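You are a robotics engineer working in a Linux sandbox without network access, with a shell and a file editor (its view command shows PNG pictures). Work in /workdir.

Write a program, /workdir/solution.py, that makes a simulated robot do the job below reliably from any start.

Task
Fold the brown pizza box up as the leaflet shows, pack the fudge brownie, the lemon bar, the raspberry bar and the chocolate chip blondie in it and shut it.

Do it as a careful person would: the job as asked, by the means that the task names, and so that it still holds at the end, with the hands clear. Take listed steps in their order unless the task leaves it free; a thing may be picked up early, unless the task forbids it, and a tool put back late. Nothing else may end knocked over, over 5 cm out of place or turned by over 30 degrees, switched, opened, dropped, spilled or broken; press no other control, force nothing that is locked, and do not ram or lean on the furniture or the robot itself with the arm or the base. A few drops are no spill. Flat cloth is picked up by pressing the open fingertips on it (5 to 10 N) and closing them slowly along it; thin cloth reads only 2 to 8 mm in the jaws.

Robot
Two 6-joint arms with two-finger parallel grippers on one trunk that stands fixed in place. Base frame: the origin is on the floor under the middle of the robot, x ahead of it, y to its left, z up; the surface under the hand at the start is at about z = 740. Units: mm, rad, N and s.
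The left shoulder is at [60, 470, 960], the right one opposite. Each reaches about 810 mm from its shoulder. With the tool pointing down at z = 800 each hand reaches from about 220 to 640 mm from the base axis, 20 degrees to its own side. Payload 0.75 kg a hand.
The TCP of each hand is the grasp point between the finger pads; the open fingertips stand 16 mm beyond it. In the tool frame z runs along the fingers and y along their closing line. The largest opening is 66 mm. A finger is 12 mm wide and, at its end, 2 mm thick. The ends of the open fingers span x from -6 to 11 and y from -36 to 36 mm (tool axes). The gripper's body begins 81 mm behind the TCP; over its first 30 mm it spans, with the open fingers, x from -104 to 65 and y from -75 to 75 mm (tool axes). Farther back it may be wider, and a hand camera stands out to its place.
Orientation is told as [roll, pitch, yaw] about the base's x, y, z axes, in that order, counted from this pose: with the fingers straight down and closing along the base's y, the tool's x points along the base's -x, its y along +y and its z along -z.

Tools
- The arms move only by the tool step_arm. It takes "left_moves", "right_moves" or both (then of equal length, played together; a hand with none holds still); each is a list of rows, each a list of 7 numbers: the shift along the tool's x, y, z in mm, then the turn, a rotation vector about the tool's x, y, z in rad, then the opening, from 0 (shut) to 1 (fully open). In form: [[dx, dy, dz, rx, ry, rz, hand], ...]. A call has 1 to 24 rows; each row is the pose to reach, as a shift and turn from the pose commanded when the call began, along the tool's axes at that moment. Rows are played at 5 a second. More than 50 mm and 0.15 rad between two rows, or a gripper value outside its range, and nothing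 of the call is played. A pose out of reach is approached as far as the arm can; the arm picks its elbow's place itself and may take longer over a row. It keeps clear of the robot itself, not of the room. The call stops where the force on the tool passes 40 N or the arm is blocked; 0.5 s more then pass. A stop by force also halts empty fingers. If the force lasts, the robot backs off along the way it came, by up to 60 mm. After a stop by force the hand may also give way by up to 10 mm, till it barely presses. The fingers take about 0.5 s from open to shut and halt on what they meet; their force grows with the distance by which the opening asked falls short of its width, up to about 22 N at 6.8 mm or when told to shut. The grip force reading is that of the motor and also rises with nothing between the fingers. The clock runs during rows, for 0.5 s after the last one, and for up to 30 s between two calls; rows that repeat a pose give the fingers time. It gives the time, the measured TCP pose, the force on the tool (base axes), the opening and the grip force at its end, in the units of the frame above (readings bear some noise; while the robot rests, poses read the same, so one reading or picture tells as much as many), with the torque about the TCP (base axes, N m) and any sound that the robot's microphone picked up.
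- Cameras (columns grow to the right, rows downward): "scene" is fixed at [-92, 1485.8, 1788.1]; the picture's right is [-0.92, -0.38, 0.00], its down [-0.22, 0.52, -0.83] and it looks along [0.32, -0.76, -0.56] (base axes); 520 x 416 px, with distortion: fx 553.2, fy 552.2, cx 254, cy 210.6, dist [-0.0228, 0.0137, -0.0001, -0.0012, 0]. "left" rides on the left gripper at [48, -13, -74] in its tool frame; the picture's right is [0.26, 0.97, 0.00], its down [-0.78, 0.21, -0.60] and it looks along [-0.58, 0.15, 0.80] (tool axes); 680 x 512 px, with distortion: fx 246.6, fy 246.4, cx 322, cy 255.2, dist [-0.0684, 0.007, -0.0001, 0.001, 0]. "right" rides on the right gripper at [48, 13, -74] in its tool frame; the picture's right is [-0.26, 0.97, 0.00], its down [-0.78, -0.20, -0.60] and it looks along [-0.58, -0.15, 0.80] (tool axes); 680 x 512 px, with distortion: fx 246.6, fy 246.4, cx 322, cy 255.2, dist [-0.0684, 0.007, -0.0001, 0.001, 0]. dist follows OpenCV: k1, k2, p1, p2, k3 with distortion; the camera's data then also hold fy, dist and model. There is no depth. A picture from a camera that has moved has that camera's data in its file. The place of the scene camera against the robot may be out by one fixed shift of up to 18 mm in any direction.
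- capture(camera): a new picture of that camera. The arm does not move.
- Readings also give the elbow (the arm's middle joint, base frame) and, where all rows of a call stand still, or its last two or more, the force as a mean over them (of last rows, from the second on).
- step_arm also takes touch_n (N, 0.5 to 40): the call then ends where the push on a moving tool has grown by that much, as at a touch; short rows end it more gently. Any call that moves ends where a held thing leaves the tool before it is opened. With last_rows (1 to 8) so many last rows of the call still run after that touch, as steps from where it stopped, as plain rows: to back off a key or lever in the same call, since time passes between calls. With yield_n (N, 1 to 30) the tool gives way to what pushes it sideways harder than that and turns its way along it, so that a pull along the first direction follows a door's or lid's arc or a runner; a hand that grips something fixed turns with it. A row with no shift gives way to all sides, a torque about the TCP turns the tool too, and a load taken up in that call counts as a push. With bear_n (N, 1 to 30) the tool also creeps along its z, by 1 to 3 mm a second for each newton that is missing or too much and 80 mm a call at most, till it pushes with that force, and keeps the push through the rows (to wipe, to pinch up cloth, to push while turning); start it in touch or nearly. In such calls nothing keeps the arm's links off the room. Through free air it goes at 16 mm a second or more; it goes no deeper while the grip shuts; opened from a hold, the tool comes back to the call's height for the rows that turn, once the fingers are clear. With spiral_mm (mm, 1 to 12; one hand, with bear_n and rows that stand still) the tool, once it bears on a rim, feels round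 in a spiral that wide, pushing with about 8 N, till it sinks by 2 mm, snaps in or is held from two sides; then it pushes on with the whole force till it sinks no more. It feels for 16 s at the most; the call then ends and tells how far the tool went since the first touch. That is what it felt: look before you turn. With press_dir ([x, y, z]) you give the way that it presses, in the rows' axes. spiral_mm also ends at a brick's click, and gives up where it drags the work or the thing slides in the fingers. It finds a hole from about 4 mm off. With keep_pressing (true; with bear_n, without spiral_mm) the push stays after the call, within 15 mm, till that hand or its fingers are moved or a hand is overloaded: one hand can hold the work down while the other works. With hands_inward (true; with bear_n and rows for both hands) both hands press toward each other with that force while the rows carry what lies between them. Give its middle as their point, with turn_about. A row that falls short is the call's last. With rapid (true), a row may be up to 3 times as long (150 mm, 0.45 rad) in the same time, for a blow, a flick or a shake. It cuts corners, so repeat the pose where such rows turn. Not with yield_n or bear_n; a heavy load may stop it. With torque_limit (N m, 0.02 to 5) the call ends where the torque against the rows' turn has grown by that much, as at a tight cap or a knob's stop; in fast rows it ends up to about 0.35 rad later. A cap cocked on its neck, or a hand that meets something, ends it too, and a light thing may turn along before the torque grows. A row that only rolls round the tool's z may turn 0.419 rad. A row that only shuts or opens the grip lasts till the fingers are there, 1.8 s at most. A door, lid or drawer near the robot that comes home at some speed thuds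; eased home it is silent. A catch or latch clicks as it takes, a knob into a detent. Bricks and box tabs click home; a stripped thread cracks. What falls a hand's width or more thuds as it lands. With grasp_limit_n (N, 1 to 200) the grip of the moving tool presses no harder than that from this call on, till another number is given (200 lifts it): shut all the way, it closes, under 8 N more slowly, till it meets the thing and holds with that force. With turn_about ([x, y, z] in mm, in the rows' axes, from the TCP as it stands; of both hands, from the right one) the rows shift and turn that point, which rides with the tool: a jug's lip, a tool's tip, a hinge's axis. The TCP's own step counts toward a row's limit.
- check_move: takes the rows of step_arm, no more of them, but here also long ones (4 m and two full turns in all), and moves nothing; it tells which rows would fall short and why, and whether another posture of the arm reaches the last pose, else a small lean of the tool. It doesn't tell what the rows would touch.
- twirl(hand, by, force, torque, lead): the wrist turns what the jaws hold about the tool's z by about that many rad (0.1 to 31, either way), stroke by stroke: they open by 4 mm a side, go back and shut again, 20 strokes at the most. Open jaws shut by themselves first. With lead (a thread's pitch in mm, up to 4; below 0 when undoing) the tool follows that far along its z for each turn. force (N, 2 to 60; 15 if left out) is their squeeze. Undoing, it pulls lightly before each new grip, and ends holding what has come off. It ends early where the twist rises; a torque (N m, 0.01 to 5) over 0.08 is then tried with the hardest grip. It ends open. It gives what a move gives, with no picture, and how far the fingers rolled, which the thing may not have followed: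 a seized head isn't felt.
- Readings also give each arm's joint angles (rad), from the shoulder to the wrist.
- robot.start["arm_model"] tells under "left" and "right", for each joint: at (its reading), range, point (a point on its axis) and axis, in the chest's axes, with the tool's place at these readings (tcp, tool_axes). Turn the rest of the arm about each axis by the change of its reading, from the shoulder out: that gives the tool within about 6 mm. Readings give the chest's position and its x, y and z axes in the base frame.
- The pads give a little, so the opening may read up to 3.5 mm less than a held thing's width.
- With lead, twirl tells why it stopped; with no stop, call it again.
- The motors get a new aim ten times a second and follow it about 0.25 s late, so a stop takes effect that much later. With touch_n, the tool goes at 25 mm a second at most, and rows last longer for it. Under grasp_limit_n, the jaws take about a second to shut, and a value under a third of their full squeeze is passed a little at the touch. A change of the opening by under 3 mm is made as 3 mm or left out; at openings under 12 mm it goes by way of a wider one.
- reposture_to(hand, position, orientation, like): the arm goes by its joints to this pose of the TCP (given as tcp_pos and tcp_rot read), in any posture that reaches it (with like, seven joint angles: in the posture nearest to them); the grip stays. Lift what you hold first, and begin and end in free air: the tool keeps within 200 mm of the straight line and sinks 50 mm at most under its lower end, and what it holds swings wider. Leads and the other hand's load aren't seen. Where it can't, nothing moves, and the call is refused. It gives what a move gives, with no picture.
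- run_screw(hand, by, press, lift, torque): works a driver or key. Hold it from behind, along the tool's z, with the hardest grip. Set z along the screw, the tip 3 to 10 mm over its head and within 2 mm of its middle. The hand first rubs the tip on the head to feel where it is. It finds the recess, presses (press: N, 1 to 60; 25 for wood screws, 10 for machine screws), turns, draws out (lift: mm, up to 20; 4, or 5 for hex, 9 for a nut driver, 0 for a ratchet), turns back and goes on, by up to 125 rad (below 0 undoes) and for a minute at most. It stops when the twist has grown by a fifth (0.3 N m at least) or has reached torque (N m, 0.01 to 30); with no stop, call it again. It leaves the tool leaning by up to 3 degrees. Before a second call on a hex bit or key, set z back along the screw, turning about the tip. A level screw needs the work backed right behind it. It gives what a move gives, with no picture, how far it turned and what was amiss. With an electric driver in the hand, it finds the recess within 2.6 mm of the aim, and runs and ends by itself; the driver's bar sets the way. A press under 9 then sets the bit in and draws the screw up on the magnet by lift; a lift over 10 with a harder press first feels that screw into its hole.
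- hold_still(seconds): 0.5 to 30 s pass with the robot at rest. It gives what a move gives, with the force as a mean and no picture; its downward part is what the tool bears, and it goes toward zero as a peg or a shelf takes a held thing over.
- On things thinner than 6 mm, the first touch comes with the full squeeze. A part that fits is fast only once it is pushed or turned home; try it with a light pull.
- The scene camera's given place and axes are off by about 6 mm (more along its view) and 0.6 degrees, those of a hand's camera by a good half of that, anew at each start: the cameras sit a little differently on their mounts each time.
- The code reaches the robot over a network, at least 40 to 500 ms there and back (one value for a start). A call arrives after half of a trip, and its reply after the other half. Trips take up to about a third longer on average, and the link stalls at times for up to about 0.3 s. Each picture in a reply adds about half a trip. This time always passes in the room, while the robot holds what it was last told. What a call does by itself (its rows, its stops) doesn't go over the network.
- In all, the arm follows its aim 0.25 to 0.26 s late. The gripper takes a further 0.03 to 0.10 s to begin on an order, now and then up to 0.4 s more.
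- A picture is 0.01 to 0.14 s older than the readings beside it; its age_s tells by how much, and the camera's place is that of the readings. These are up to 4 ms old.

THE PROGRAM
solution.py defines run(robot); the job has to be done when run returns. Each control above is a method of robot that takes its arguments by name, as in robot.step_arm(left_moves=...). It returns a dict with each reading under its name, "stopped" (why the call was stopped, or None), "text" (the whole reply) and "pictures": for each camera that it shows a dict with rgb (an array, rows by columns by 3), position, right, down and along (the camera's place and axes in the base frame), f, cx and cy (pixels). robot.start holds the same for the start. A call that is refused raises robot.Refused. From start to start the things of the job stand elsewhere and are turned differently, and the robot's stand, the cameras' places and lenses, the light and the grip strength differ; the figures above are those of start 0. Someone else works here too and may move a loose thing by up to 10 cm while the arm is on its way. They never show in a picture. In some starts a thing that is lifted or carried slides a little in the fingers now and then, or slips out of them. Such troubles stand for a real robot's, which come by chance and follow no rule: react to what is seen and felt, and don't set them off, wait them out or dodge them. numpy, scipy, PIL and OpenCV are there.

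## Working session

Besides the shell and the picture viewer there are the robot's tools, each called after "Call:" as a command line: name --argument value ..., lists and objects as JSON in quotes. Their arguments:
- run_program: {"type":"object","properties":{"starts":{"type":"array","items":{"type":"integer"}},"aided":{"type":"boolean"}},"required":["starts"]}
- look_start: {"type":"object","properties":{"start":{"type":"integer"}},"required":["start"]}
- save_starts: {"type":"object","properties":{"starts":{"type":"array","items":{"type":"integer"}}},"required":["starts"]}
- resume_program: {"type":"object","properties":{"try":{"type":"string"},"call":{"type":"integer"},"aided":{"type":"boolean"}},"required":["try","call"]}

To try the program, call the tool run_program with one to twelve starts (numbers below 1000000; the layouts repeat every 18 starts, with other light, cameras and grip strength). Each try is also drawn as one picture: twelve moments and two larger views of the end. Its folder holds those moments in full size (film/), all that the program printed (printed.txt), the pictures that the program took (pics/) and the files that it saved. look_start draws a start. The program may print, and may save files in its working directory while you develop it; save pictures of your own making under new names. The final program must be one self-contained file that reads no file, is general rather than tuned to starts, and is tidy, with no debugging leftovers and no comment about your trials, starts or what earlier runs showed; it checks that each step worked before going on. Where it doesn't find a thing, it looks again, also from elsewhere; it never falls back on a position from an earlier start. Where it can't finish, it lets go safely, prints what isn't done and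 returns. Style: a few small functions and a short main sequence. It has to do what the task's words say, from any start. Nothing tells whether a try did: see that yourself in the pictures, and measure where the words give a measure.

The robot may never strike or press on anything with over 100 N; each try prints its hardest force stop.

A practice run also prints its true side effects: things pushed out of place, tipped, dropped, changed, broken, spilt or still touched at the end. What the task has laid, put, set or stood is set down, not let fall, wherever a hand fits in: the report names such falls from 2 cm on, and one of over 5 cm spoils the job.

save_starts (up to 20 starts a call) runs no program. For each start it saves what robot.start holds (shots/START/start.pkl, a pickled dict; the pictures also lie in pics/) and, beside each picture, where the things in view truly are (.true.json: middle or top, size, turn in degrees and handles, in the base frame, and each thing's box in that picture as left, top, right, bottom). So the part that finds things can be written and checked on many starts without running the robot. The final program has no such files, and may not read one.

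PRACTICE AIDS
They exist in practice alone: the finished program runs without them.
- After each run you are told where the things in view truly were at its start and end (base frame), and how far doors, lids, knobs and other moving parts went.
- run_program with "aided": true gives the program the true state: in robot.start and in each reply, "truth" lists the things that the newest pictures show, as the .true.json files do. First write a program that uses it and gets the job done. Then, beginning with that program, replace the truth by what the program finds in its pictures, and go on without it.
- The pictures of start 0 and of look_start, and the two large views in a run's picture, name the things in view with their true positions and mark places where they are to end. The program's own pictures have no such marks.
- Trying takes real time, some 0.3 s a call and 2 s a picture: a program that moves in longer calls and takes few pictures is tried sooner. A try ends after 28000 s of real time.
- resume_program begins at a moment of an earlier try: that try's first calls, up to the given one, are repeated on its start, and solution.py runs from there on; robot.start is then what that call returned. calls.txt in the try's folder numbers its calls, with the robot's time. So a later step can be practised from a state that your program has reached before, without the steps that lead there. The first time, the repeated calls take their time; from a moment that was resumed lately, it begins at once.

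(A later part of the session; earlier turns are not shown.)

View /workdir/v/a.png

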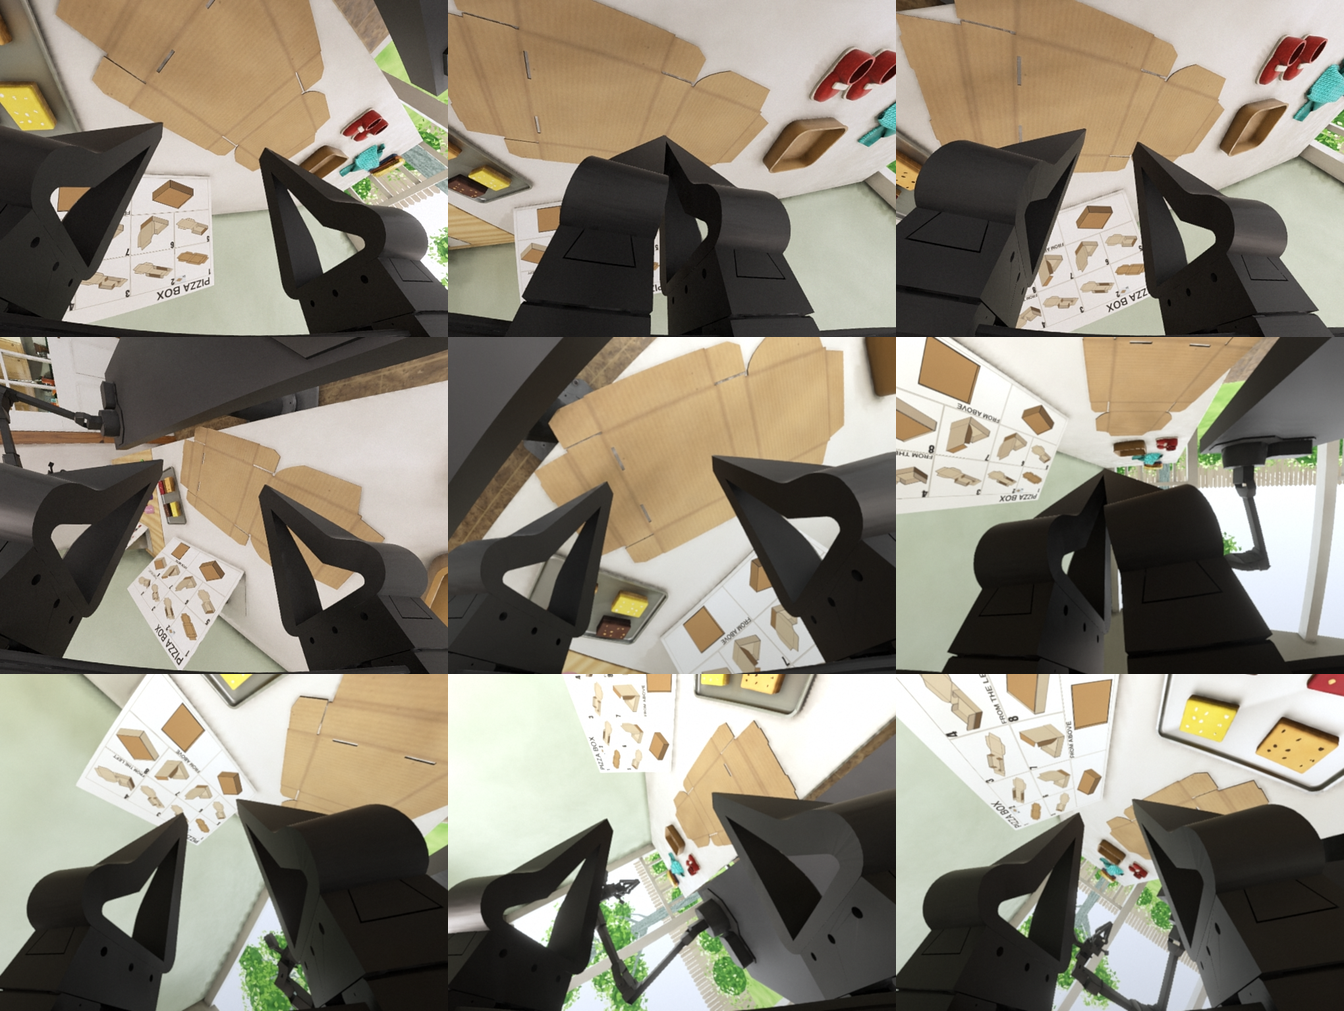

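```bash
cd /workdir && ls && ls src && wc -l src/*.py
```

```text
last.py
mk.py
off.py
pics
runs
shots
solution.py
src
start0
t1.py
t2.py
t3.py
t4.py
t5.py
t6.py
t7.py
t8.py
tools.py
top.py
v
arm0.py
base.py
c1.py
dev.py
e1.py
e2.py
e3.py
e4.py
e5.py
e6.py
e7.py
e8.py
e9.py
kin.py
ops.py
ops2.py
x0.py
   77 src/arm0.py
   22 src/base.py
   36 src/c1.py
   24 src/dev.py
   19 src/e1.py
    4 src/e2.py
   29 src/e3.py
   23 src/e4.py
   21 src/e5.py
    2 src/e6.py
   38 src/e7.py
   13 src/e8.py
    2 src/e9.py
   35 src/kin.py
  151 src/ops.py
  197 src/ops2.py
   26 src/x0.py
  719 total
```

```bash
cd /workdir && cat src/base.py src/kin.py src/arm0.py src/dev.py mk.py tools.py
```

```text
import numpy as np, pickle, cv2
from scipy.spatial.transform import Rotation as Rot
from numpy.linalg import inv, norm
np.set_printoptions(precision=1,suppress=True,linewidth=220)
R0=np.diag([-1.,1,-1])
TIP=16.0
def rot_of(rpy): return Rot.from_euler('xyz',rpy).as_matrix()@R0
def pose(p=(0,0,0),R=None):
    T=np.eye(4); T[:3,3]=p
    if R is not None: T[:3,:3]=R
    return T
def turn(axis,deg): return Rot.from_rotvec(np.radians(deg)*np.array(axis,float)/norm(axis)).as_matrix()
def about(point,axis,deg):
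    R=turn(axis,deg); return pose(np.array(point)-R@point,R)
def axes(z,y):
    z=np.array(z,float); z/=norm(z); y=np.array(y,float); y-=z*(y@z); y/=norm(y); return np.c_[np.cross(y,z),y,z]
def at(p,R,local=(0,0,TIP)): return pose(np.array(p,float)-R@local,R)
def rotvec(R): return Rot.from_matrix(R).as_rotvec()
def between(A,B,t):
    return pose(A[:3,3]+(B[:3,3]-A[:3,3])*t,A[:3,:3]@Rot.from_rotvec(rotvec(A[:3,:3].T@B[:3,:3])*t).as_matrix())
def xf(T,P): return np.asarray(P,float)@T[:3,:3].T+T[:3,3]
X,Y,Z=np.eye(3)
JOINTS = [0, 1, 3, 4, 5, 6]
class Kin:
    def __init__(s, m, chest):
        s.axis = np.array(m['axis'])[JOINTS]; s.axis /= np.linalg.norm(s.axis, axis=1)[:, None]
        s.point = np.array(m['point'])[JOINTS] + chest
        s.at = np.array(m['at'])[JOINTS]; s.range = np.array(m['range'])[JOINTS]
        u, _, vt = np.linalg.svd(np.array(m['tool_axes']).T)
        s.home = pose(np.array(m['tcp']) + chest, u @ vt)
    def links(s, q):
        Rs = Rot.from_rotvec(s.axis * (q - s.at)[:, None]).as_matrix()
        R = np.eye(3); t = np.zeros(3); A = []; P = []
        for a, p, Ri in zip(s.axis, s.point, Rs):
            A.append(R @ a); P.append(R @ p + t)
            t = t + R @ (p - Ri @ p); R = R @ Ri
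        return pose(t, R) @ s.home, np.array(A), np.array(P)
    def fk(s, q, jac=False):
        T, A, P = s.links(q)
        return (T, np.vstack([np.cross(A, T[:3, 3] - P).T, A.T])) if jac else T
    def weight(s, q):
        T, A, P = s.links(q)
        masses = [(P[2], 2), (P[4], 5), (T[:3, 3] - 120 * T[:3, 2], 6)]
        return sum((A * np.cross(p - P, -Z)).sum(1) * (np.arange(6) < n) for p, n in masses) * 9.81e-3
    def torque(s, q, F, point):
        T, A, P = s.links(q)
        return (A * np.cross(xf(T, point) - P, F)).sum(1) / 1000
    def ik(s, T, q):
        q = np.array(q, float); W = np.array([1, 1, 1, 200, 200, 200.])
        for _ in range(40):
            C, J = s.fk(q, True)
            e = W * np.r_[T[:3, 3] - C[:3, 3], Rot.from_matrix(T[:3, :3] @ C[:3, :3].T).as_rotvec()]
            if np.linalg.norm(e) < 0.02: break
            J = J * W[:, None]
            dq = np.linalg.solve(J.T @ J + 4 * np.eye(6), J.T @ e)
            q = np.clip(q + dq * min(1, 0.4 / np.abs(dq).max()), *s.range.T)
        return q, np.linalg.norm(e)
LOG=[]
class Arm:
    def __init__(s,robot,h,state=None):
        s.r=robot; s.h=h; st=robot.start
        s.kin=Kin(MODEL[h],np.array([0,0,960.]))
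        s.note(st); s.q=s.qr.copy(); s.lean=np.zeros(6); s.load=None; s.bias=np.zeros(6); s.g=st[h+'_finger_gap']/66
        s.cmd=pose(s.read[:3,3]+[0,0,3.5],R0)
        if state: s.q,s.lean,s.g,s.cmd=state
    def note(s,r):
        s.read=pose(r[s.h+'_tcp_pos'],rot_of(r[s.h+'_tcp_rot'])); s.qr=s.kin.ik(s.read,np.array(r[s.h+'_joint angles'])[JOINTS])[0]
        s.F=np.array(r[s.h+'_contact_force']); s.M=np.array(r[s.h+'_moment']); s.gap=r[s.h+'_finger_gap']
    @property
    def T(s): return s.kin.fk(s.q)
    def aim(s,q,lean):
        g=s.kin.weight(q); tau=s.kin.torque(q,*s.load) if s.load is not None else 0
        lead=np.array([0,11,0,0,0,0])-np.array([0,2.7,0,0,0,0])*g+np.array([5,5.6,3,11,7,30])*tau+lean*(np.array([2.2,7,4.5,3,3.5,2.5])+np.array([0,1.05,0.7,0,0,0])*np.abs(g-tau))
        return s.kin.fk(q+s.bias+lead/1000)
    def line(s,T,g=None,v=20,w=0.1,A=None):
        A=s.T if A is None else A
        n=int(max(1,np.ceil(norm(T[:3,3]-A[:3,3])/v),np.ceil(norm(rotvec(A[:3,:3].T@T[:3,:3]))/w)))
        return [(between(A,T,i/n),s.g if g is None else g) for i in range(1,n+1)]
    def aims(s,path):
        out=[]; last=s.cmd
        for T,g in path:
            q,e=s.kin.ik(T,s.q)
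            if e>0.5: raise RuntimeError(f'{s.h} unreachable {T[:3,3]} {e} {q}')
            s.lean=np.clip(s.lean+(q-s.q)/0.002,-1,1); s.q=q; C=s.aim(q,s.lean)
            n=int(max(1,np.ceil(norm(C[:3,3]-last[:3,3])/48),np.ceil(norm(rotvec(last[:3,:3].T@C[:3,:3]))/0.145)))
            out+=[(between(last,C,i/n),g) for i in range(1,n+1)]; last=C; s.g=g
        return out
    def rows(s,aims):
        D=[inv(s.cmd)@C for C,_ in aims]; s.cmd=aims[-1][0]
        return [[*map(float,d[:3,3]),*map(float,rotvec(d[:3,:3])),float(g)] for d,(_,g) in zip(D,aims)]
    def follow(s,path,**k): return play({s:path},**k)
    def go(s,T,g=None,v=20,w=0.1,hold=0,**k):
        p=s.line(T,g,v,w); return s.follow(p+p[-1:]*hold,**k)
    def learn(s): s.bias=s.bias+s.q-s.qr; s.q=s.qr.copy()
    def air(s,T,g=None,**k):
        s.load=None; s.go(T,g,**{'v':40,'w':0.14,**k}); s.learn()
    def touch(s,T,depth=5):
        s.go(pose([0,0,-depth])@T,v=4); dz=s.read[2,3]-T[2,3]; s.q=s.qr.copy(); return dz
    def bear(s,path,n,**k): return s.follow(path,bear_n=n,press_dir=[*map(float,s.cmd[:3,:3].T@-Z)],**k)
    def sync(s):
        C=s.cmd; q=s.q; like=[*map(float,q[:2]),0.,*map(float,q[2:])]
        r=ROBOT.reposture_to(hand=s.h,position=[*map(float,C[:3,3])],orientation=[*map(float,Rot.from_matrix(C[:3,:3]@R0).as_euler('xyz'))],like=like)
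        for a in ARMS: a.note(r)
        global LAST; LAST=r
    def err(s): return s.read[:3,3]-s.T[:3,3]
def play(paths,**k):
    A={a:a.aims(p) for a,p in paths.items()}; n=max(map(len,A.values()))
    A={a:v+v[-1:]*(n-len(v)) for a,v in A.items()}
    for i in range(0,n,24):
        r=ROBOT.step_arm(**{a.h+'_moves':a.rows(v[i:i+24]) for a,v in A.items()},**k)
        for a in ARMS: a.note(r)
        extra=[l for l in r['text'].split('\n') if not l.startswith(('left_','right_','time_s','chest','left joints','right joints','stops so far','hardest press'))]
        if extra: print('   !',extra)
        for a in A:
            if a.h+' hand out of reach' in r['text']: a.cmd=a.aim(a.qr,a.lean); a.q=a.qr.copy()
        if r['stopped']:
            for a in A: a.q=a.qr.copy(); a.lean=np.zeros(6); a.cmd=a.read.copy()
            break
    global LAST; LAST=r
    return r
TRUTH={}
def see(c,quiet=False):
    r=ROBOT.capture(camera=c); truth(r,quiet); return r['pictures'][c]
def truth(r=None,quiet=False):
    r=r or LAST
    for t in r.get('truth',[]): TRUTH[t['name'].replace('brown pizza box','').strip() or 'box']=t
    names=[t['name'].replace('brown pizza box','').strip() for t in r.get('truth',[]) if 'now' in t and abs(t['now'])>0.5]
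    b=TRUTH.get('box')
    if b and not quiet: print('  box',b['centre'],b['yaw'],'tilt',b['tilt'],{n:TRUTH[n]['now'] for n in names})
def boxpose():
    b=TRUTH['box']; return pose([*b['centre'][:2],740],turn(Z,b['yaw']))
def setup(robot):
    global ROBOT,ARMS,MODEL,LAST
    ROBOT=robot; LAST=robot.start; MODEL=robot.start['arm_model']; ARMS=[Arm(robot,'left'),Arm(robot,'right')]; truth(); return ARMS
import base64
CALLS=0; S={}
class Counted:
    def __init__(s,r): s._r=r; s.start=r.start; s.Refused=r.Refused
    def __getattr__(s,n):
        f=getattr(s._r,n)
        def g(**k):
            global CALLS
            r=f(**k); CALLS+=1; return r
        return g
def mark(name):
    st=dict(calls=CALLS,S=S,TRUTH=TRUTH,MODEL=MODEL,LAST={k:v for k,v in LAST.items() if k!='pictures'},arms=[{k:v for k,v in a.__dict__.items() if k not in('r','kin')} for a in ARMS])
    pickle.dump(st,open(f'state_{name}.pkl','wb')); print('== mark',name,CALLS)
def run(robot):
    global ROBOT,ARMS,MODEL,LAST,CALLS,L,R
    robot=Counted(robot)
    if RESUME:
        st=pickle.loads(base64.b64decode(RESUME)); CALLS=st['calls']; S.update(st['S']); TRUTH.update(st['TRUTH']); MODEL=st['MODEL']; LAST=st['LAST']; ROBOT=robot
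        ARMS=[]
        for d in st['arms']:
            a=Arm.__new__(Arm); a.__dict__.update(d); a.r=robot; a.kin=Kin(MODEL[a.h],np.array([0,0,960.])); ARMS.append(a)
    else: setup(robot)
    L,R=ARMS
    main()
import sys,base64,pickle,glob
exp=sys.argv[1]; res='RESUME=None\n'
if len(sys.argv)>2:
    d=glob.glob(f'runs/{int(sys.argv[2]):03d}_*')[0] if sys.argv[2].isdigit() else sys.argv[2]
    b=open(glob.glob(f'{d}/**/state_{sys.argv[3]}.pkl',recursive=True)[0],'rb').read()
    res=f'RESUME={base64.b64encode(b)!r}\n'; print('try',d,'call',pickle.loads(b)['calls'])
open('solution.py','w').write(''.join(open(f'src/{f}.py').read() for f in ['base','kin','arm0','dev','ops','ops2',exp])+res)
import numpy as np, json, cv2
from PIL import Image
from scipy.spatial.transform import Rotation as Rot
def load(p):
    d=json.load(open(p+'.json')); d={k:(np.array(v) if isinstance(v,list) else v) for k,v in d.items()}
    d['rgb']=np.array(Image.open(p+'.png').convert('RGB')); return d
def camT(pic):
    T=np.eye(4); R=np.c_[pic['right'],pic['down'],pic['along']]; u,_,vt=np.linalg.svd(R); T[:3,:3]=u@vt; T[:3,3]=pic['position']; return T
def proj(pic,T,P):
    Q=(np.asarray(P,float)-T[:3,3])@T[:3,:3]
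    x=Q[...,0]/Q[...,2]; y=Q[...,1]/Q[...,2]; k1,k2,p1,p2,k3=pic['dist']; r2=x*x+y*y
    s=1+k1*r2+k2*r2*r2
    return np.stack([pic['f']*(x*s+2*p1*x*y+p2*(r2+2*x*x))+pic['cx'],pic['fy']*(y*s+p1*(r2+2*y*y)+2*p2*x*y)+pic['cy']],-1)
def boxT(x,y,yaw,z=740):
    T=np.eye(4); T[:3,:3]=Rot.from_euler('z',yaw,degrees=True).as_matrix(); T[:3,3]=[x,y,z]; return T
def rect(pic,T,xr=(-170,170),yr=(-240,410),z=3,s=2):
    X,Y=np.meshgrid(np.arange(xr[0]*s,xr[1]*s)/s,np.arange(yr[0]*s,yr[1]*s)/s,indexing='ij')
    uv=proj(pic,T,np.stack([X,Y,np.full_like(X,z)],-1)).astype(np.float32)
    return cv2.remap(pic['rgb'],uv[...,0],uv[...,1],cv2.INTER_CUBIC)
def sheet(files,out='v/a.png',cols=2,scale=1.0):
    ims=[Image.open(f).convert('RGB') if isinstance(f,str) else Image.fromarray(f) for f in files]
    w=int(max(i.size[0] for i in ims)*scale); h=int(max(i.size[1] for i in ims)*scale)
    W=Image.new('RGB',(w*cols,h*((len(ims)+cols-1)//cols)))
    for j,i in enumerate(ims): W.paste(i.resize((int(i.size[0]*scale),int(i.size[1]*scale)),Image.LANCZOS),(w*(j%cols),h*(j//cols)))
    W.save(out)
```

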